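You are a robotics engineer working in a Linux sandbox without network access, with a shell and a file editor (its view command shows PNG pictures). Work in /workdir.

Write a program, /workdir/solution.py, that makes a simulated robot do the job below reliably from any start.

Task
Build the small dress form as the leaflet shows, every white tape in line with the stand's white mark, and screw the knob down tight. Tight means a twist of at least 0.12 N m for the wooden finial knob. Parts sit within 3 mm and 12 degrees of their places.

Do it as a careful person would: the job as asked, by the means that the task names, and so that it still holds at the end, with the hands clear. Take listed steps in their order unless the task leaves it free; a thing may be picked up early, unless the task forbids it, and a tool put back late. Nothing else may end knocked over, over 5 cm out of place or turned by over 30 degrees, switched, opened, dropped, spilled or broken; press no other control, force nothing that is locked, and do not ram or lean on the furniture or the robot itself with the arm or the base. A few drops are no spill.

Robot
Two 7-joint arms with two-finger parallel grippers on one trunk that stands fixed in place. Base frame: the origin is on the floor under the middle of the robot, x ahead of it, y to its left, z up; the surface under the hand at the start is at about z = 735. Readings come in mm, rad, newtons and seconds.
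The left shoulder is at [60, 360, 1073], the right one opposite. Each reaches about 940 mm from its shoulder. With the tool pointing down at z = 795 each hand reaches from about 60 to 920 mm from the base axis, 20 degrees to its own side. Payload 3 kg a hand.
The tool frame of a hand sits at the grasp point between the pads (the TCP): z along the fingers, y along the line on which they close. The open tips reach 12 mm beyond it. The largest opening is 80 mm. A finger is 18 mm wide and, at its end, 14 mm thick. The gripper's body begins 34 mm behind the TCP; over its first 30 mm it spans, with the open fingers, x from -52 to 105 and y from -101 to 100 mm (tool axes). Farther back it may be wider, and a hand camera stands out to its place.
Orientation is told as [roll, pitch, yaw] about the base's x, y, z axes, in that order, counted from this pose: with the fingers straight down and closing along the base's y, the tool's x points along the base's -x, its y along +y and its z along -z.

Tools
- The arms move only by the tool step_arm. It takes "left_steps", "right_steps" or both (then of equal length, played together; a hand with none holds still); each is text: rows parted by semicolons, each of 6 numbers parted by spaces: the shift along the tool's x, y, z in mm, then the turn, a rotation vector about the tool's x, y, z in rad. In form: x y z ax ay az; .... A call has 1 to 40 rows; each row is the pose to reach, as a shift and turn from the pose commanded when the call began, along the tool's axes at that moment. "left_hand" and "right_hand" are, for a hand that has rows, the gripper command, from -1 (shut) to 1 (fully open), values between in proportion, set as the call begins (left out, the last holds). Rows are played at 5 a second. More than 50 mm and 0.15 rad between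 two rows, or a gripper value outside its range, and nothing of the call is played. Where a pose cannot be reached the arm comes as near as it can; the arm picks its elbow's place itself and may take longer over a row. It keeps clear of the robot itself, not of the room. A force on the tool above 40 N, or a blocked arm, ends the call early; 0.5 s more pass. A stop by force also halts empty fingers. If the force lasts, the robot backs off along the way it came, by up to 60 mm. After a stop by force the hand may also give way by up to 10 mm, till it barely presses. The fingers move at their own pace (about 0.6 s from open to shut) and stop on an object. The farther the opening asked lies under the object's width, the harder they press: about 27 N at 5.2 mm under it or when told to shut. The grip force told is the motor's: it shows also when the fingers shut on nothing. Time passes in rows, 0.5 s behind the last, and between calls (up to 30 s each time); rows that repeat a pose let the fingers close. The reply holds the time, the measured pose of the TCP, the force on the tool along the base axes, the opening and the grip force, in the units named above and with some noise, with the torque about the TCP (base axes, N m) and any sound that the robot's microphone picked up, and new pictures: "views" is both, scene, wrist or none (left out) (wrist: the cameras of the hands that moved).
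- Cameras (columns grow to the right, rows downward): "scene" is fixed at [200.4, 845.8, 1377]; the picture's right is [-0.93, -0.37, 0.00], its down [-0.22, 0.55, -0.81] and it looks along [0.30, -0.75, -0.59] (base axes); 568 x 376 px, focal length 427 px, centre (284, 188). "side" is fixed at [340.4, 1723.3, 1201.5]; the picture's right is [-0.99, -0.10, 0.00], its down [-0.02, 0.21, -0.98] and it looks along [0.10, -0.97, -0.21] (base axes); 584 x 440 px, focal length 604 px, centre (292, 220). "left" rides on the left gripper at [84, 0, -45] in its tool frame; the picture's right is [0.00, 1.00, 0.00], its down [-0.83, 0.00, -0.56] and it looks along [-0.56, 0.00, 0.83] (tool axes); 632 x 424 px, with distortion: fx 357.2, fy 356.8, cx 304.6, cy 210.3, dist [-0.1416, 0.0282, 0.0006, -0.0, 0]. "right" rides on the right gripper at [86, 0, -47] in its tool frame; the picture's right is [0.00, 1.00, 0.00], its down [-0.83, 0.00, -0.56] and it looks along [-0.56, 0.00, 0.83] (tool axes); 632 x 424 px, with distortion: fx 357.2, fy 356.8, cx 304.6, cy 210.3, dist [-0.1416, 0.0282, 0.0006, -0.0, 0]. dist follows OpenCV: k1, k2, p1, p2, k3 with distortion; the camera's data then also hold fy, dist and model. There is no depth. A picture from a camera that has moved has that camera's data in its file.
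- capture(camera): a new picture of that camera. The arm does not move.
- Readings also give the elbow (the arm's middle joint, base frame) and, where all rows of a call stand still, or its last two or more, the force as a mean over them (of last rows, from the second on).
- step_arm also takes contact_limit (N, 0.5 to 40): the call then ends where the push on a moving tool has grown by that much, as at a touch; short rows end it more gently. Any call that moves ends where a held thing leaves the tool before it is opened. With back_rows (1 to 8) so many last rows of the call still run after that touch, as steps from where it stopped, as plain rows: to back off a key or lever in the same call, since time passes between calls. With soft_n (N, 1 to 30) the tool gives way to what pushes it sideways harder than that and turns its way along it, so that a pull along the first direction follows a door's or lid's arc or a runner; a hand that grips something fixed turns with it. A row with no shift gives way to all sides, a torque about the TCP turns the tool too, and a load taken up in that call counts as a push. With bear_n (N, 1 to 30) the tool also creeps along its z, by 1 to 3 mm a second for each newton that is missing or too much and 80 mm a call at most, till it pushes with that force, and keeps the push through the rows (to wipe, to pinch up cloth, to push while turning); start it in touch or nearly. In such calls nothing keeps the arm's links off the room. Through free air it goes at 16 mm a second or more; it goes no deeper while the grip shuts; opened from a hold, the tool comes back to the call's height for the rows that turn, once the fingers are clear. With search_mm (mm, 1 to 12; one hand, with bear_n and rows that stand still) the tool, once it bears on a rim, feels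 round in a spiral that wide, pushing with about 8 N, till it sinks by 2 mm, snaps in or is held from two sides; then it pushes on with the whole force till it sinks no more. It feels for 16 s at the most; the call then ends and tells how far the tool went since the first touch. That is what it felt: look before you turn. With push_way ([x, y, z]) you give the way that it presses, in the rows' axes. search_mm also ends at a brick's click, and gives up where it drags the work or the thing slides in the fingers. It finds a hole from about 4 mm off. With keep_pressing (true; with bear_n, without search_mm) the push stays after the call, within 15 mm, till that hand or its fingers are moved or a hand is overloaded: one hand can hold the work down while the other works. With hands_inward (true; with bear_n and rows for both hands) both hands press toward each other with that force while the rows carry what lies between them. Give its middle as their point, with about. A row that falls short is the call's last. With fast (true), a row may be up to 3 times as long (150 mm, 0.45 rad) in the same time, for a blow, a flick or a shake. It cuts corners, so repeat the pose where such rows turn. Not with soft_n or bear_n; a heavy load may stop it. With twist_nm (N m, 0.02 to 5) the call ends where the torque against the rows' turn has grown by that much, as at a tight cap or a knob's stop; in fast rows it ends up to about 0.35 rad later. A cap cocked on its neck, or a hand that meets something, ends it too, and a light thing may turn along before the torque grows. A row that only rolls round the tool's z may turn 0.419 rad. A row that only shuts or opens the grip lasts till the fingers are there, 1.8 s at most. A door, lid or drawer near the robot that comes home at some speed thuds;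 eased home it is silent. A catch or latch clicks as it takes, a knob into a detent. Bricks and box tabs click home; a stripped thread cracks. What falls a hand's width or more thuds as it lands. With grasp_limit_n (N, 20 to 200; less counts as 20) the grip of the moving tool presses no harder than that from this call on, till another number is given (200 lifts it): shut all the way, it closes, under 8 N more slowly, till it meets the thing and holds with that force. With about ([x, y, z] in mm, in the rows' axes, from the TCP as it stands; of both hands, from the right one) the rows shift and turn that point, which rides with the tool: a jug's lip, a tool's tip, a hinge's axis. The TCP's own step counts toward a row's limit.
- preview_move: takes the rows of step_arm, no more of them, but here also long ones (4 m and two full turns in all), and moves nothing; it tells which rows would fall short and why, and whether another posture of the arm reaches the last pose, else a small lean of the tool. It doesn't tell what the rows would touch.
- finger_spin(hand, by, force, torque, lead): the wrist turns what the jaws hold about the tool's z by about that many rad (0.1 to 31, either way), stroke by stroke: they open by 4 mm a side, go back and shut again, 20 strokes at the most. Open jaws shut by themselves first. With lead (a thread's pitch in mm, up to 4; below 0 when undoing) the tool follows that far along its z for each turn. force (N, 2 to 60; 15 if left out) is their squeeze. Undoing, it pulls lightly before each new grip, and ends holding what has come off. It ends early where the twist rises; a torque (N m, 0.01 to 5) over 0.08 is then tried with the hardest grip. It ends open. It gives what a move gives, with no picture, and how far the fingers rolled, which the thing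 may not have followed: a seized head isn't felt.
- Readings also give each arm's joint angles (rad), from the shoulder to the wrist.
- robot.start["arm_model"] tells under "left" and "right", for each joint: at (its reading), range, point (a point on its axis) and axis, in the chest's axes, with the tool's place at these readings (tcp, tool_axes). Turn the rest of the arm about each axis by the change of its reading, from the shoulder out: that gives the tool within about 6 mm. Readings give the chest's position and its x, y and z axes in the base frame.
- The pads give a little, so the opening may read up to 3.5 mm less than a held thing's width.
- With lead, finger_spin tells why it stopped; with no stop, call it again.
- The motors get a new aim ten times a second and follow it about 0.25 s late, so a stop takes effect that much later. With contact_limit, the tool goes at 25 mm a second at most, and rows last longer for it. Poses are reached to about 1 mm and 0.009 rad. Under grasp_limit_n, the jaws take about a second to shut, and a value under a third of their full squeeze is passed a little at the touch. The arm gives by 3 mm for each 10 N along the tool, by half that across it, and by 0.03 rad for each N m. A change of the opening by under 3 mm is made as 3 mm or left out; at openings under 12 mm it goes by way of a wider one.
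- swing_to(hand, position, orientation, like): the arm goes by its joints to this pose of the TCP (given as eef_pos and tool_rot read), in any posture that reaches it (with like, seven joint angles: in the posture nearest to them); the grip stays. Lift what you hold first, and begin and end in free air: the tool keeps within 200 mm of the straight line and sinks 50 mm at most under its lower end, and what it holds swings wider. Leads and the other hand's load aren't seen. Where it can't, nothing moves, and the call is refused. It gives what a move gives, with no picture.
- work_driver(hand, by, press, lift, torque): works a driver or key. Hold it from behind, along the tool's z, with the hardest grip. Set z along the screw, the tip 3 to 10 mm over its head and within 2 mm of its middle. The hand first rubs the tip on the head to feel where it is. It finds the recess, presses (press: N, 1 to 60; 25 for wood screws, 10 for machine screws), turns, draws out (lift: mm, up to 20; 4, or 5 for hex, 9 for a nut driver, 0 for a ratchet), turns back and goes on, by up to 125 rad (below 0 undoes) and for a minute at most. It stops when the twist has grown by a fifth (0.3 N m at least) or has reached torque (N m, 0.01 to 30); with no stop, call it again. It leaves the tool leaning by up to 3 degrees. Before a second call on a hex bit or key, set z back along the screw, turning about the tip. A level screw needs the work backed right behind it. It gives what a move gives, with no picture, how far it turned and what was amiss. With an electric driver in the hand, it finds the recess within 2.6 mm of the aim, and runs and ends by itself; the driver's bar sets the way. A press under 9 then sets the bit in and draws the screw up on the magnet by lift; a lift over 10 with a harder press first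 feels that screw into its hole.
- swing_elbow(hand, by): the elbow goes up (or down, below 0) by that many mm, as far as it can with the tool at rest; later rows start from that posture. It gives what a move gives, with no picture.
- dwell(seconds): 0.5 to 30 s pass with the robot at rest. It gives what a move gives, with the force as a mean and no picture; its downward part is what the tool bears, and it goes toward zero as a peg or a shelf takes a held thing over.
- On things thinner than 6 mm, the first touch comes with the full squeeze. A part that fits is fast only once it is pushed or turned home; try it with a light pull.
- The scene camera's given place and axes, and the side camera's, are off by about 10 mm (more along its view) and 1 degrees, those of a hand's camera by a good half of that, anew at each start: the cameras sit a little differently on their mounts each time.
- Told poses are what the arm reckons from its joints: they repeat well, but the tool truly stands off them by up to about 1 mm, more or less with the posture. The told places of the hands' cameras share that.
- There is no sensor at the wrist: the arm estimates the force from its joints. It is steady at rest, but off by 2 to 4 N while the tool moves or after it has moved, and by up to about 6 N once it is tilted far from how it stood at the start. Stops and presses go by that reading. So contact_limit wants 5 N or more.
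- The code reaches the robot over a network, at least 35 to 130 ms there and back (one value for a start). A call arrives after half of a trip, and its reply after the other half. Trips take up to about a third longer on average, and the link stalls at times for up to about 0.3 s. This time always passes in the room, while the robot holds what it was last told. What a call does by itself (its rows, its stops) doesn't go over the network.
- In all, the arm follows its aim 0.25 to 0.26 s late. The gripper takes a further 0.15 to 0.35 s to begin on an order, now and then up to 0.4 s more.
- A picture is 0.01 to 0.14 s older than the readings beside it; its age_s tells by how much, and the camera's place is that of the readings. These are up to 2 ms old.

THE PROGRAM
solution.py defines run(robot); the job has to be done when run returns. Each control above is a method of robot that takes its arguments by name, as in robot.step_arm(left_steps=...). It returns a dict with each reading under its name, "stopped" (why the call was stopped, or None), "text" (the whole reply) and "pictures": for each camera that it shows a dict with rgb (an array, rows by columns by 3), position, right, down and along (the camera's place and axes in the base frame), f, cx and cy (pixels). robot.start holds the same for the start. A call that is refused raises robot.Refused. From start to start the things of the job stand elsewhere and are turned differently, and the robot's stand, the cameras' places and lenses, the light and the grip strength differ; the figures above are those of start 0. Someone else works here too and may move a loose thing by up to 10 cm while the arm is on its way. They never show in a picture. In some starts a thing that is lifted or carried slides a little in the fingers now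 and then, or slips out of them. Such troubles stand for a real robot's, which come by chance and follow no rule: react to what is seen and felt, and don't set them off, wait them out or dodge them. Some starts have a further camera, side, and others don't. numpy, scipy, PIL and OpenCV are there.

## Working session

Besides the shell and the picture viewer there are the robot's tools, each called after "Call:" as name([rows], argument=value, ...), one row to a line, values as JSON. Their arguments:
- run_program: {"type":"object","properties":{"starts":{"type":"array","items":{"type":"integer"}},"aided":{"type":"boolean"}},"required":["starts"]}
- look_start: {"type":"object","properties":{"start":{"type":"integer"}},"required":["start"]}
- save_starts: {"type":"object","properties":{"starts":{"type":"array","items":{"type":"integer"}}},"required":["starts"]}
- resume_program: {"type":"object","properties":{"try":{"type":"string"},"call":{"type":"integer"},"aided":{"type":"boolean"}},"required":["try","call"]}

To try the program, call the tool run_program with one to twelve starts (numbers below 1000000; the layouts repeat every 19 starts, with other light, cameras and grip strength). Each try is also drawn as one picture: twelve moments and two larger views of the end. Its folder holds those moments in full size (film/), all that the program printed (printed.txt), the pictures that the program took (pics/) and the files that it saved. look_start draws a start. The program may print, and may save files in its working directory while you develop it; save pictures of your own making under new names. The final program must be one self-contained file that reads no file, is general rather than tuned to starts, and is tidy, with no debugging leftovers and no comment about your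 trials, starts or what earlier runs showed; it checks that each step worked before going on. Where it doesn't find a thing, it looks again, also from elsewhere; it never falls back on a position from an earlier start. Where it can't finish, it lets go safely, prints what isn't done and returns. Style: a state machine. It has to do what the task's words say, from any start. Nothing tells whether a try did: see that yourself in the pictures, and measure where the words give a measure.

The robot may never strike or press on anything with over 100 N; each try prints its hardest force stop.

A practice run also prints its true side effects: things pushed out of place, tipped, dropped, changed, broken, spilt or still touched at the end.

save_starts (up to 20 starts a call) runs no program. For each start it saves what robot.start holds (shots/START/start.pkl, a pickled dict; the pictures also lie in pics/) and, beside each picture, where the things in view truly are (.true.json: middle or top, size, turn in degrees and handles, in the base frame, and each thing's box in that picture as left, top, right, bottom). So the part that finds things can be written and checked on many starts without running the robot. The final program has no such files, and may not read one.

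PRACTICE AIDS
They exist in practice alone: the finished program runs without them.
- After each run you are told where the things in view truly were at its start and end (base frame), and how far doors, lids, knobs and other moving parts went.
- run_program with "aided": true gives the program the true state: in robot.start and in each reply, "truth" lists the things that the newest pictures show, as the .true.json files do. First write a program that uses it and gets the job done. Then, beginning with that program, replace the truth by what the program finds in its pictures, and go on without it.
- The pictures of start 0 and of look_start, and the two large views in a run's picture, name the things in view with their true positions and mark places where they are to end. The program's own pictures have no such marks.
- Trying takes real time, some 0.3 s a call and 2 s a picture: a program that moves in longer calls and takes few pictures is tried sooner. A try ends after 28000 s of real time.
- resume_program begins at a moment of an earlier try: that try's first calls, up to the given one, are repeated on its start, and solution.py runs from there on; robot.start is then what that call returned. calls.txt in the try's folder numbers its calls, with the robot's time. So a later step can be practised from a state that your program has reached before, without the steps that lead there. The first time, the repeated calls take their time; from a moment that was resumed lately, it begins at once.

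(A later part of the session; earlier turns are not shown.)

```bash
cd /workdir && cat runs/014_start0/log.txt | cut -c1-200
```

```text
  0    0    0 LOOK_ROUND
  2    4    3 swing 0.01 [0.2 0.2 -0.3 -0.0 -0.1 -0.0]
  4    9    6 swing 0.01 [-0.1 0.0 0.2 0.2 -0.1 0.1]
  5   13    9 swing 0.11 [-0.3 0.3 0.1 0.2 -0.2 -0.1]
  7   15   12 swing 0.01 [-0.0 -0.4 -0.2 -0.1 0.2 -0.1]
  9   18   14 swing 0.01 [0.5 -1.0 0.3 -0.2 -0.1 -0.1]
 11   20   16 swing 0.01 [0.5 -1.4 -0.4 -0.2 -0.1 -0.1]
 13   24   21 swing 0.01 [-0.1 0.3 0.0 0.0 0.0 -0.1]
 14   28   24 swing 0.13 [0.1 0.3 0.6 0.1 -0.1 -0.3]
 16   30   27 swing 0.01 [-0.7 0.4 -0.1 0.2 -0.1 0.3]
 18   32   29 swing 0.01 [-0.1 0.4 0.2 0.0 0.0 -0.1]
 20   35   32 swing 0.01 [0.5 0.6 0.5 0.0 0.0 -0.1]
 22   39   35 swing 0.01 [0.5 -0.1 -0.2 -0.0 0.1 0.1]
 22   39   35 CALIBRATE
 23   43   40 swing 0.03 [0.2 -0.2 0.0 -0.1 0.0 -0.1]
 24   47   44 swing 0.22 [0.1 -0.1 0.0 0.2 0.2 -0.1]
 28   53   48 swing 0.26 [0.0 -0.1 0.1 0.0 0.0 0.1]
 32   58   53 swing 0.01 [0.1 0.1 0.2 0.0 -0.1 0.1]
 36   63   57 swing 0.03 [-0.3 0.1 0.1 -0.0 -0.1 -0.2]
 36   63   67 left [-2.3 -6.6 -16.3 -18.0 -7.5 19.6]
 37   77   76 swing 0.16 [-0.1 0.5 -0.1 -0.2 0.0 -0.1]
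 41   82   80 swing 0.02 [-0.1 -0.0 0.0 -0.0 -0.1 -0.1]
 45   87   85 swing 0.10 [0.6 -0.1 0.2 0.0 0.1 0.2]
 49   92   90 swing 0.01 [0.2 0.0 -0.4 -0.1 -0.1 -0.2]
 49   92   99 right [0.4 -1.2 -1.8 4.4 -6.9 -3.3]
 49   92  100 TAKE_STOCK
 49   92  103 stand stand [505.7 7.4 749.5] yaw 111 tilt 0 s0.79 ERR [-0.3 -0.6] -0.7 T0
 49   92  103 seat column [-0.0 0.0 -0.1 -0.1 -0.1 0.1] merit 0.00 k049_column.jpg
 49   92  119   knob [448.0 -111.3 756.4] yaw -8 tilt 0 s0.77 ERR [-1.0 -1.3 0.4]  T0
 49   92  119   purple slice [537.5 -357.2 751.0] yaw 49 tilt 0 s0.93 ERR [-1.5 -1.2 -0.0] 0.4 T0
 49   92  119   pink slice [625.0 -180.2 752.0] yaw -137 tilt 0 s0.87 ERR [-1.0 -1.2 -0.0] -0.1 T0
 49   92  119   green slice [566.8 321.6 750.9] yaw 98 tilt 0 s0.83 ERR [0.8 0.6 -0.1] -1.0 T0
 49   92  119   blue slice [514.7 455.3 750.9] yaw 132 tilt 0 s0.91 ERR [0.7 0.3 -0.1] 0.0 T0
 49   92  119   teal slice [352.7 -81.3 750.9] yaw -142 tilt 0 s0.85 ERR [0.7 -0.3 -0.1] 1.2 T0
 49   92  119   neck [504.9 117.9 749.0] yaw 1 tilt 0 s0.76 ERR [0.9 -0.1 -0.0]  T0
 49   92  119   neck cap [486.3 161.8 746.4] yaw 11 tilt 0 s0.82 ERR [-0.7 -0.2 0.4]  T0
 49   92  119   column [304.3 66.3 760.9] yaw -14 tilt 0 s0.84 ERR [0.3 0.3 -0.1]  T0
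 49   92  119   orange slice [487.2 230.5 750.8] yaw 10 tilt 0 s0.82 ERR [0.2 -0.5 -0.2] 1.1 T0
 49   92  119   yellow slice [347.6 -326.0 751.0] yaw 66 tilt 0 s0.94 ERR [-1.4 -1.0 0.0] -0.2 T0
 49   92  119   red slice [360.9 322.3 750.9] yaw -136 tilt 0 s0.91 ERR [-0.1 -0.7 -0.1] 0.8 T0
 49   92  120 PLAN_NEXT
 49   92  124 plan right yellow slice False 60.30 [347.6 -326.0 754.5 0.0 28.0 65.8]
 49   92  124 APPROACH
 50  124  144 swing 0.01 [-0.0 0.1 0.2 0.3 -0.1 0.0]
 52  126  148 seen yellow slice [349.3 -320.4 751.0] yaw 73 tilt 0 s0.06 ERR [-55.7 11.6 0.0] 5.9 T0 merit 0.02 k052_yellowslice.jpg
 52  126  148 RECOVER
 55  131  152 LOOK_ROUND
 56  133  154 swing 0.00 [0.1 -0.4 0.1 0.1 0.0 0.3]
 57  137  157 swing 0.15 [-0.2 -0.7 -0.1 0.0 -0.1 0.1]
 59  140  160 swing 0.05 [0.2 -0.1 0.4 -0.2 0.0 -0.0]
 61  142  163 swing 0.01 [1.1 -1.0 -0.0 -0.0 -0.2 0.1]
 63  145  166 swing 0.01 [0.6 0.0 -0.4 -0.0 -0.2 0.1]
 65  148  169 swing 0.03 [0.0 -0.1 0.0 0.1 -0.2 -0.0]
 66  152  172 swing 0.11 [0.7 0.3 0.0 0.0 0.1 -0.1]
 68  155  175 swing 0.01 [0.7 0.4 0.5 0.1 0.0 -0.0]
 70  157  177 swing 0.03 [0.2 0.5 0.2 0.2 -0.1 -0.1]
 72  159  180 swing 0.01 [-0.2 0.9 0.5 0.2 -0.1 -0.1]
 74  163  183 swing 0.00 [-0.2 -0.2 0.2 0.2 0.2 -0.2]
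 74  163  183 TAKE_STOCK
 74  163  185 stand stand [505.2 7.1 749.7] yaw 111 tilt 0 s0.84 ERR [-0.8 -0.9] -0.5 T0
 74  163  185 seat column [0.0 0.1 0.1 -0.1 0.0 0.0] merit 0.01 k074_column.jpg
 74  163  195   pink slice [624.8 -180.0 752.0] yaw -137 tilt 0 s0.94 ERR [-1.2 -1.0 0.0] -0.1 T0
 74  163  195   knob [448.0 -111.3 756.5] yaw -16 tilt 0 s0.87 ERR [-1.0 -1.3 0.5]  T0
 74  163  195   blue slice [514.6 455.2 751.0] yaw 132 tilt 0 s0.99 ERR [0.6 0.2 -0.0] 0.1 T0
 74  163  195   green slice [566.7 321.6 750.9] yaw 98 tilt 0 s0.89 ERR [0.7 0.6 -0.1] -1.1 T0
 74  163  195   yellow slice [432.1 -336.9 751.0] yaw 66 tilt 0 s0.89 ERR [-0.9 -0.9 0.0] 0.4 T0
 74  163  195   neck cap [486.7 162.2 746.5] yaw -3 tilt 0 s0.92 ERR [-0.3 0.2 0.5]  T0
 74  163  195   neck [504.5 117.8 748.9] yaw -3 tilt 0 s0.86 ERR [0.5 -0.2 -0.1]  T0
 74  163  195   teal slice [351.6 -82.1 751.0] yaw -143 tilt 0 s0.95 ERR [-0.4 -1.1 -0.0] 0.5 T0
 74  163  195   orange slice [487.1 230.6 750.9] yaw 10 tilt 0 s0.89 ERR [0.1 -0.4 -0.1] 0.6 T0
 74  163  195   column [304.3 66.4 760.9] yaw -30 tilt 0 s0.88 ERR [0.3 0.4 -0.1]  T0
 74  163  195   purple slice [537.3 -357.1 751.0] yaw 49 tilt 0 s0.95 ERR [-1.7 -1.1 -0.0] 0.3 T0
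 74  163  195   red slice [360.7 322.1 750.9] yaw -137 tilt 0 s0.92 ERR [-0.3 -0.9 -0.1] -0.2 T0
 74  163  195 PLAN_NEXT
 74  163  198 plan right column True 46.00 [304.3 66.4 771.9 -0.0 -0.0 -29.9]
 74  163  198 APPROACH
 75  183  210 swing 0.07 [-0.2 -0.4 -0.2 0.1 -0.2 0.3]
 77  185  213 seen column [303.8 64.7 761.0] yaw -70 tilt 0 s0.89 ERR [-0.2 -1.3 0.0]  T0 merit 0.89 k077_column.jpg
 79  190  217 GRASP
 80  190  218 between 0.90 [-0.2 -0.4 -0.1 0.0 0.3 -0.4] k080_column.jpg
 81  193  222 width 33.10 [-2.7 -0.2 -0.7]
 82  195  227 ALIGN
 83  200  236 swing 0.06 [0.1 -0.2 0.4 -0.1 0.2 -0.2]
 85  201  239 held column [503.4 6.7 1034.2] yaw 81 tilt 0 s0.88 ERR [-0.6 -0.3 -0.8]  T1 slid [0.6 1.8 0.4 -0.1 -0.1 -0.0] 32.70 k085_column.jpg
 85  201  239 stand stand [505.1 6.7 749.7] yaw 111 tilt 0 s0.86 ERR [-0.9 -1.3] -0.7 T0 mark 0.56 k085_stand.jpg
 85  201  239 miss [1.7 0.1 -17.2 -0.2 0.2 -0.2]
 85  201  239 THREAD
 87  204  245 thread False [-0.1 0.0 -0.3 -0.0 0.2 -0.3] [-3.0 -2.2 -1.3]
 88  204  246 still column [505.0 6.8 996.8] yaw 80 tilt 0 s0.79 ERR [-1.0 -0.2 -0.2]  T1 [0.0 -0.0 -0.1 -0.1 0.3 -0.0] k088_column.jpg
 89  207  248    ! step_arm None ['heard: thud']
 90  208  250 INSPECT
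 92  210  253 swing 0.00 [-0.3 -0.3 -0.5 -0.1 0.1 0.0]
 92  210  253 seat column [-0.3 0.0 0.3 0.2 -0.2 1.1] merit 0.82 k092_column.jpg
 92  210  253 PLAN_NEXT
 92  210  253 plan right purple slice True 67.20 [541.2 -352.5 754.5 -0.0 0.0 49.3]
 92  210  253 APPROACH
 93  212  255 swing 0.01 [0.4 0.1 0.0 -0.2 0.2 -0.3]
 95  214  257 seen purple slice [537.2 -356.2 751.0] yaw 49 tilt 0 s0.87 ERR [-1.8 -0.2 -0.0] 0.2 T0 merit 0.87 k095_purpleslice.jpg
 97  218  260 GRASP
 98  218  261 between 0.64 [-0.7 -0.0 -0.1 0.0 0.1 -0.8] k098_purpleslice.jpg
 99  221  264 width 44.10 [-1.4 0.5 -1.6]
100  223  266 ALIGN
101  226  268 swing 0.18 [0.5 -1.1 0.3 -0.0 0.1 -0.0]
103  228  271 held purple slice [502.4 7.4 1024.1] yaw 110 tilt 2 s0.86 ERR [-1.6 -0.6 0.1] 0.1 T0 slid [-0.5 0.5 0.1 1.6 0.1 1.2] 44.10 k103_purpleslice.jpg
103  228  271 stand stand [504.6 6.7 749.7] yaw 111 tilt 0 s0.86 ERR [-1.4 -1.3] -0.6 T0 mark 0.57 k103_stand.jpg
103  228  271 miss [0.5 -1.4 -17.1 -0.3 1.6 1.3]
103  228  271 THREAD
105  231  276 thread False [-0.5 -0.0 0.3 -0.3 -0.1 0.0] [-1.0 -0.1 0.5]
106  231  277 still purple slice [502.8 6.0 987.3] yaw 111 tilt 1 s0.69 ERR [-1.2 -0.0 0.3] -1.3 T2 [0.1 -0.5 -0.0 1.0 -0.5 0.7] k106_purpleslice.jpg
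107  233  279    ! step_arm None ['heard: thud']
108  235  280 INSPECT
110  237  283 swing 0.00 [0.6 0.8 -0.2 0.2 -0.1 0.2]
110  237  283 seat purple slice [0.0 -0.2 -0.5 0.1 0.1 -1.3] merit 0.90 k110_purpleslice.jpg
110  237  283 PLAN_NEXT
110  237  283 plan left blue slice True 66.20 [518.6 450.7 754.5 0.0 -0.0 -47.9]
110  237  283 APPROACH
111  239  284 swing 0.00 [0.7 0.4 -0.3 -0.0 0.1 0.3]
113  242  286 seen blue slice [515.1 455.1 751.0] yaw 132 tilt 0 s0.91 ERR [1.1 0.1 0.0] 0.5 T0 merit 0.91 k113_blueslice.jpg
115  245  288 GRASP
116  245  289 between 0.85 [0.6 0.3 -0.2 -0.1 0.6 -0.0] k116_blueslice.jpg
117  248  292 width 42.60 [1.0 -0.6 2.2]
118  251  294 ALIGN
119  253  298 swing 0.18 [0.5 0.4 -0.3 0.1 -0.2 0.1]
121  255  300 held blue slice [503.7 5.1 1026.5] yaw 111 tilt 1 s0.90 ERR [0.7 0.1 0.5] -0.6 T2 slid [-0.4 0.7 -2.2 -1.3 -0.2 -0.3] 42.60 k121_blueslice.jpg
121  255  300 stand stand [506.6 7.6 749.7] yaw 112 tilt 0 s0.77 ERR [0.6 -0.4] -0.1 T0 mark 0.73 k121_stand.jpg
121  255  300 miss [1.6 2.0 -19.5 -0.2 1.4 0.5]
121  255  300 THREAD
123  259  305 thread False [0.1 0.4 -0.5 0.0 -0.0 0.1] [0.9 0.5 3.4]
124  259  306 still blue slice [505.3 7.4 986.3] yaw 112 tilt 0 s0.93 ERR [1.3 0.4 0.3] 0.1 T1 [-0.1 0.0 0.2 -0.3 -0.2 -0.2] k124_blueslice.jpg
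125  261  308    ! step_arm None ['heard: thud']
126  263  309 INSPECT
128  265  312 swing 0.03 [-0.1 0.3 0.0 0.0 0.0 -0.2]
128  265  312 seat blue slice [0.1 0.5 0.7 -0.1 -0.0 -1.1] merit 0.57 k128_blueslice.jpg
128  265  312 PLAN_NEXT
128  265  312 plan right teal slice True 60.80 [346.8 -85.8 754.5 0.0 -0.0 -142.5]
128  265  312 APPROACH
129  269  314 swing 0.01 [-0.1 0.5 -0.2 -0.2 -0.0 0.0]
131  271  316 seen teal slice [350.8 -82.9 751.0] yaw -142 tilt 0 s0.88 ERR [-1.2 -1.9 0.0] 0.9 T0 merit 0.88 k131_tealslice.jpg
133  274  319 GRASP
134  274  320 between 0.78 [0.5 -0.2 -0.4 -0.2 0.2 0.8] k134_tealslice.jpg
135  278  323 width 37.20 [-3.1 -2.7 -0.1]
136  280  325 ALIGN
137  283  329 swing 0.00 [0.2 0.1 0.5 -0.1 0.0 0.1]
139  284  331 held teal slice [505.1 5.6 1025.6] yaw 111 tilt 1 s0.80 ERR [-0.9 -0.4 -0.4] -2.0 T2 slid [1.0 0.8 -1.4 -0.6 -0.6 1.1] 37.20 k139_tealslice.jpg
139  284  331 stand stand [504.6 6.6 749.7] yaw 111 tilt 0 s0.78 ERR [-1.4 -1.4] -0.8 T0 mark 0.58 k139_stand.jpg
139  284  331 miss [-1.6 0.5 -18.6 -0.2 -0.8 0.3]
139  284  331 THREAD
141  288  337 thread False [0.7 0.3 -0.6 -0.0 -0.2 0.1] [-1.4 -1.9 2.5]
142  288  337 still teal slice [504.1 6.7 986.5] yaw 110 tilt 0 s0.78 ERR [-0.9 -0.3 0.5] -2.6 T2 [-0.3 0.1 -0.0 -0.4 -0.2 1.0] k142_tealslice.jpg
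143  290  342    ! step_arm None ['heard: thud']
144  292  344 INSPECT
146  295  347 swing 0.00 [0.5 0.0 0.0 -0.2 -0.0 0.1]
146  295  347 seat teal slice [-0.1 -0.3 -1.6 0.2 -0.0 2.4] merit 0.73 k146_tealslice.jpg
146  295  347 PLAN_NEXT
146  295  347 plan left green slice True 53.80 [567.5 315.6 754.4 0.0 0.0 -82.1]
146  295  347 APPROACH
147  297  348 swing 0.01 [-0.7 1.4 0.0 0.0 -0.1 -0.1]
149  300  351 seen green slice [567.1 321.8 751.0] yaw 100 tilt 0 s0.97 ERR [1.1 0.8 -0.0] 0.7 T0 merit 0.97 k149_greenslice.jpg
151  303  353 GRASP
152  303  354 between 0.92 [-0.7 0.2 0.0 -0.1 -0.4 -0.4] k152_greenslice.jpg
153  306  357 width 32.70 [1.0 0.0 3.0]
154  309  361 ALIGN
155  310  363 swing 0.02 [0.1 0.1 0.2 -0.1 -0.1 -0.4]
157  312  365 held green slice [504.5 5.9 1025.5] yaw 112 tilt 1 s0.81 ERR [1.5 -0.1 -0.5] 1.8 T3 slid [-0.5 -0.0 -0.8 -1.1 0.3 0.0] 32.70 k157_greenslice.jpg
157  312  365 stand stand [506.5 7.7 749.7] yaw 112 tilt 0 s0.77 ERR [0.5 -0.3] -0.2 T0 mark 0.73 k157_stand.jpg
157  312  365 miss [2.4 2.0 -18.5 -0.7 0.7 0.0]
159  313  368 held green slice [506.9 8.3 1021.1] yaw 111 tilt 0 s0.86 ERR [0.9 -0.7 0.1] 1.2 T2 slid [-0.0 0.1 -0.1 -0.2 -0.2 0.4] 32.70 k159_greenslice.jpg
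159  313  368 stand stand [506.7 7.7 749.7] yaw 112 tilt 0 s0.78 ERR [0.7 -0.3] -0.1 T0 mark 0.73 k159_stand.jpg
159  313  368 miss [0.2 -0.5 -14.1 0.1 0.5 0.7]
159  313  368 THREAD
161  316  373 thread False [0.1 -0.0 -0.4 0.1 0.2 -0.1] [-0.1 0.4 2.6]
162  316  374 still green slice [507.1 8.0 986.3] yaw 112 tilt 0 s0.85 ERR [1.1 -0.0 -0.7] 1.8 T2 [0.1 0.1 0.3 0.1 -0.2 0.0] k162_greenslice.jpg
163  319  377    ! step_arm None ['heard: thud']
164  320  379 INSPECT
166  323  381 swing 0.03 [-0.2 0.2 0.2 0.0 0.0 0.1]
166  323  381 seat green slice [0.0 0.2 -1.2 -0.3 0.1 0.6] merit 0.80 k166_greenslice.jpg
166  323  381 PLAN_NEXT
166  323  382 plan right yellow slice True 60.30 [434.5 -331.4 754.5 -0.0 0.0 66.4]
166  323  382 APPROACH
167  325  383 swing 0.01 [0.0 0.3 0.0 -0.1 -0.1 0.2]
169  327  386 seen yellow slice [431.8 -336.1 751.0] yaw 66 tilt 0 s0.95 ERR [-1.2 -0.1 0.0] 0.2 T0 merit 0.95 k169_yellowslice.jpg
171  330  389 GRASP
172  330  389 between 0.88 [-0.2 0.2 -0.5 0.1 -0.5 0.0] k172_yellowslice.jpg
173  333  393 width 38.00 [-2.7 0.6 0.9]
174  336  397 ALIGN
175  338  400 swing 0.13 [-0.1 -1.4 -0.3 -0.1 0.1 0.1]
177  340  404 held yellow slice [508.5 12.5 1023.8] yaw 111 tilt 2 s0.58 ERR [-1.5 1.5 -1.2] -0.5 T2 slid [-2.8 0.0 1.8 1.8 -0.1 0.4] 38.00 k177_yellowslice.jpg
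177  340  404 stand stand [504.4 6.6 749.7] yaw 111 tilt 0 s0.78 ERR [-1.6 -1.4] -0.7 T0 mark 0.59 k177_stand.jpg
177  340  404 miss [-0.9 -4.6 -16.8 -0.7 1.8 -0.2]
179  342  406 held yellow slice [508.0 8.4 1020.5] yaw 111 tilt 1 s0.58 ERR [-1.0 1.4 -0.5] -1.1 T3 slid [0.2 -0.3 -0.1 0.8 0.0 0.2] 38.00 k179_yellowslice.jpg
179  342  406 stand stand [504.3 6.7 749.7] yaw 111 tilt 0 s0.85 ERR [-1.7 -1.3] -0.7 T0 mark 0.59 k179_stand.jpg
179  342  406 miss [-0.5 -0.5 -13.5 -0.3 0.9 0.4]
179  342  406 THREAD
181  345  413 thread False [0.5 0.7 3.2 0.1 -0.3 0.1] [-1.6 -0.6 7.1]
182  345  414 still yellow slice [508.0 8.4 990.3] yaw 112 tilt 1 s0.49 ERR [-1.0 1.4 -0.7] -0.5 T4 [0.1 -0.1 -0.1 0.8 -0.6 -0.1] k182_yellowslice.jpg
184  349  419 INSPECT
186  352  422 swing 0.00 [0.2 -0.1 0.0 -0.0 0.1 0.0]
186  352  422 seat yellow slice [0.5 -0.2 -0.9 0.2 0.4 0.2] merit 0.85 k186_yellowslice.jpg
186  352  422 PLAN_NEXT
186  352  423 plan left orange slice True 65.10 [481.1 229.6 754.4 0.0 0.0 -170.4]
186  352  423 APPROACH
187  354  424 swing 0.01 [-0.3 -0.0 0.6 0.0 -0.1 0.1]
189  356  426 seen orange slice [487.6 230.9 751.0] yaw 10 tilt 0 s0.95 ERR [0.6 -0.1 0.0] 0.9 T0 merit 0.95 k189_orangeslice.jpg
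191  360  429 GRASP
192  360  430 between 0.83 [-0.2 0.2 -0.1 0.0 0.7 0.0] k192_orangeslice.jpg
193  363  435 width 42.60 [0.1 1.1 2.8]
194  366  438 ALIGN
195  369  442 swing 0.12 [-0.1 -0.6 0.3 -0.0 -0.1 -0.4]
197  370  445 held orange slice [508.8 8.7 1024.1] yaw 111 tilt 1 s0.82 ERR [0.8 -0.3 0.1] -0.9 T1 slid [-0.4 -0.5 0.8 1.1 -0.4 0.3] 42.60 k197_orangeslice.jpg
197  370  445 stand stand [506.6 7.8 749.7] yaw 112 tilt 0 s0.79 ERR [0.6 -0.2] -0.1 T0 mark 0.72 k197_stand.jpg
197  370  445 miss [2.3 0.9 -17.2 0.8 -0.7 0.8]
197  370  445 THREAD
199  374  451 thread False [0.1 0.0 0.3 -0.0 0.1 0.0] [-2.0 -0.2 3.2]
200  374  452 still orange slice [511.3 9.2 987.0] yaw 112 tilt 0 s0.86 ERR [1.3 -0.8 -0.0] -0.1 T0 [-0.4 -0.1 0.2 0.2 -0.3 0.0] k200_orangeslice.jpg
202  378  458 INSPECT
204  380  460 swing 0.03 [-0.1 0.4 -0.4 -0.0 0.2 0.1]
204  380  460 seat orange slice [-0.3 0.1 -0.4 -0.1 -0.2 -0.0] merit 0.78 k204_orangeslice.jpg
204  380  460 PLAN_NEXT
204  380  461 plan left red slice True 65.10 [365.1 326.2 754.4 0.0 14.0 42.8]
204  380  461 APPROACH
205  385  463 swing 0.01 [-0.6 0.1 -0.4 0.0 -0.2 0.2]
207  387  466 seen red slice [361.0 322.5 751.0] yaw -137 tilt 0 s0.96 ERR [-0.0 -0.5 0.0] 0.1 T0 merit 0.96 k207_redslice.jpg
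209  390  469 GRASP
210  390  470 between 0.91 [-0.1 0.4 -0.5 -0.6 -0.1 -0.2] k210_redslice.jpg
211  393  474 width 41.40 [0.8 -1.0 3.8]
212  396  477 ALIGN
213  398  481 swing 0.04 [-0.4 -0.3 0.5 0.0 -0.1 0.1]
215  400  483 held red slice [511.0 9.3 1024.5] yaw 111 tilt 1 s0.79 ERR [-0.0 0.3 -0.5] -0.5 T2 slid [-0.2 -0.9 -0.5 -0.3 0.4 1.0] 41.40 k215_redslice.jpg
215  400  483 stand stand [506.6 7.9 749.7] yaw 112 tilt 0 s0.76 ERR [0.6 -0.1] -0.3 T0 mark 0.73 k215_stand.jpg
215  400  483 miss [0.2 0.5 -17.5 -0.4 -0.4 1.2]
215  400  483 THREAD
217  403  492 thread False [-0.3 0.1 0.5 -0.2 0.4 0.4] [0.0 -1.7 3.6]
218  403  492 still red slice [510.8 9.9 987.8] yaw 112 tilt 0 s0.90 ERR [0.8 0.9 -0.2] -1.4 T2 [0.2 0.1 -0.3 -0.2 0.1 0.4] k218_redslice.jpg
220  407  498 INSPECT
222  410  501 swing 0.03 [-0.3 0.3 -0.1 0.1 0.0 0.1]
222  410  501 seat red slice [-0.2 0.3 -0.6 0.2 -0.7 -0.0] merit 0.83 k222_redslice.jpg
222  410  501 PLAN_NEXT
222  410  501 plan right pink slice True 58.20 [629.2 -176.0 754.5 0.0 0.0 42.9]
222  410  501 APPROACH
223  413  503 swing 0.10 [-0.1 -0.2 -0.2 -0.0 -0.2 0.1]
225  415  505 seen pink slice [624.8 -179.5 752.1] yaw -137 tilt 0 s0.99 ERR [-1.2 -0.5 0.1] 0.3 T0 merit 0.99 k225_pinkslice.jpg
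227  418  508 GRASP
228  418  508 between 0.84 [-0.1 -0.0 -0.1 0.0 0.3 0.0] k228_pinkslice.jpg
229  422  515 width 33.40 [-3.6 -2.0 0.8]
230  424  519 ALIGN
231  428  525 swing 0.12 [-0.1 -0.6 0.0 -0.1 -0.1 0.3]
233  429  527 held pink slice [508.2 6.6 1027.0] yaw 112 tilt 2 s0.82 ERR [0.2 -1.4 -0.0] 1.1 T4 slid [-2.3 0.3 -1.2 -2.2 -1.1 -0.6] 33.40 k233_pinkslice.jpg
233  429  527 stand stand [504.9 5.9 749.7] yaw 112 tilt 0 s0.77 ERR [-1.1 -2.1] -0.2 T0 mark 0.74 k233_stand.jpg
233  429  527 miss [-1.8 -0.2 -19.1 0.0 2.3 -0.2]
233  429  527 THREAD
235  433  534 thread False [0.1 0.6 0.5 -0.1 -0.2 -0.0] [-2.5 -1.1 0.9]
236  433  535 still pink slice [506.2 7.1 988.5] yaw 112 tilt 2 s0.83 ERR [0.2 -1.9 0.5] 1.2 T2 [0.1 0.0 -0.0 -1.2 -0.4 -0.4] k236_pinkslice.jpg
238  437  541 INSPECT
240  442  547 swing 0.01 [-0.3 -0.3 0.2 0.1 0.0 0.0]
240  442  547 seat pink slice [-0.0 -0.1 -0.2 -0.0 -0.1 -0.1] merit 0.82 k240_pinkslice.jpg
240  442  547 PLAN_NEXT
240  442  547 plan left neck True 38.00 [504.5 117.8 754.4 -0.0 -0.0 -92.7]
240  442  547 APPROACH
241  445  549 swing 0.03 [0.5 1.2 -0.3 -0.1 0.0 0.3]
243  448  553 seen neck [505.4 117.9 749.0] yaw -16 tilt 0 s0.82 ERR [1.4 -0.1 0.0]  T0 merit 0.82 k243_neck.jpg
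245  452  556 GRASP
246  452  557 between 0.62 [0.1 -0.0 -0.5 0.1 -0.2 0.3] k246_neck.jpg
247  455  561 width 19.40 [0.4 1.2 2.4]
248  457  566 ALIGN
249  459  569 swing 0.21 [-0.1 -0.5 0.3 -0.1 -0.4 -0.1]
251  460  572 held neck [505.7 6.0 1022.9] yaw 10 tilt 1 s0.60 ERR [0.7 -0.0 -0.1]  T0 slid [-0.6 0.4 -0.3 0.7 0.4 -0.1] 19.40 k251_neck.jpg
251  460  572 stand stand [506.6 7.5 749.7] yaw 112 tilt 0 s0.78 ERR [0.6 -0.5] -0.0 T0 mark 0.73 k251_stand.jpg
251  460  572 miss [0.8 1.6 -17.9 -0.2 -1.1 0.1]
251  460  572 THREAD
253  464  578 thread False [0.2 0.0 0.1 0.1 0.2 0.0] [-0.4 0.1 2.3]
254  464  579 still neck [507.0 7.7 985.0] yaw 10 tilt 0 s0.67 ERR [1.0 0.7 -0.0]  T1 [0.1 0.3 0.1 0.1 0.0 -0.2] k254_neck.jpg
256  467  585 INSPECT
258  470  588 swing 0.03 [0.1 0.2 0.3 0.1 -0.1 0.2]
258  470  588 seat neck [-0.2 0.2 -0.7 -0.1 0.0 1.1] merit 0.89 k258_neck.jpg
258  470  588 PLAN_NEXT
258  470  588 plan left neck cap True 44.00 [486.7 162.2 754.5 0.0 -0.0 -122.8]
258  470  588 APPROACH
259  474  591 swing 0.01 [-0.1 0.6 -0.3 0.1 -0.1 0.3]
261  476  594 seen neck cap [487.8 163.2 748.0] yaw 1 tilt 3 s0.96 ERR [0.8 1.2 2.0]  T0 merit 0.96 k261_neckcap.jpg
263  480  598 GRASP
264  480  599 between 0.88 [-0.6 0.1 0.8 0.0 0.5 0.6] k264_neckcap.jpg
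265  483  602 width 30.80 [1.1 -1.0 2.6]
266  485  607 ALIGN
267  487  610 swing 0.12 [-0.2 -0.4 -0.1 0.1 -0.2 -0.3]
269  488  613 held neck cap [507.4 7.2 1020.1] yaw 39 tilt 1 s0.86 ERR [0.4 0.2 1.1]  T2 slid [-0.2 0.5 0.1 0.5 0.5 0.0] 30.80 k269_neckcap.jpg
269  488  613 stand stand [506.7 7.6 749.7] yaw 112 tilt 0 s0.79 ERR [0.7 -0.4] -0.1 T0 mark 0.73 k269_stand.jpg
269  488  613 miss [-0.9 0.4 -17.6 -0.3 -0.7 -0.2]
269  488  613 THREAD
271  492  618 thread False [-0.1 -0.1 -0.2 -0.1 0.1 0.2] [0.4 -0.2 1.9]
272  492  619 still neck cap [506.7 7.9 988.2] yaw 39 tilt 1 s0.82 ERR [0.7 0.9 0.2]  T2 [0.4 0.2 0.1 0.5 -0.2 0.0] k272_neckcap.jpg
274  495  623 INSPECT
276  498  626 swing 0.02 [-0.4 0.3 0.4 -0.2 -0.2 -0.0]
276  498  626 seat neck cap [-0.3 0.2 0.7 -0.4 -0.1 -0.1] merit 0.75 k276_neckcap.jpg
276  498  626 PLAN_NEXT
276  498  626 plan right knob True 38.80 [448.0 -111.3 760.0 -0.0 -0.0 44.2]
276  498  626 APPROACH
277  501  629 swing 0.01 [-0.2 -0.9 0.3 -0.3 0.1 0.1]
279  503  632 seen knob [447.9 -110.9 756.5] yaw -49 tilt 0 s0.83 ERR [-1.1 -0.9 0.5]  T0 merit 0.83 k279_knob.jpg
281  507  635 GRASP
282  507  636 between 0.91 [0.8 0.1 -0.1 -0.0 0.0 -0.1] k282_knob.jpg
283  510  639 width 25.80 [-2.5 -0.2 -1.2]
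284  513  643 ALIGN
285  515  645 swing 0.10 [-0.0 -0.2 0.7 0.2 -0.0 -0.3]
287  516  648 held knob [504.9 2.1 1032.7] yaw 20 tilt 6 s0.60 ERR [-2.1 -5.9 2.7]  T0 slid [3.1 0.2 -3.4 1.5 -5.6 0.1] 25.80 k287_knob.jpg
287  516  648 stand stand [504.6 7.0 749.7] yaw 115 tilt 0 s0.80 ERR [-1.4 -1.0] 3.3 T0 mark 0.02 k287_stand.jpg
287  516  648 miss [-0.3 4.9 -20.7 -5.4 2.5 -0.2]
289  518  651 held knob [505.2 7.0 1027.1] yaw 20 tilt 1 s0.63 ERR [-0.8 -5.0 3.1]  T6 slid [0.3 -0.5 0.1 0.9 -0.2 0.0] 25.80 k289_knob.jpg
289  518  651 stand stand [504.9 6.7 749.7] yaw 109 tilt 0 s0.80 ERR [-1.1 -1.3] -3.1 T0 mark -0.01 k289_stand.jpg
289  518  651 miss [-0.3 -0.3 -14.6 0.2 1.1 -0.3]
289  518  651 SCREW
289  518  651 end
```

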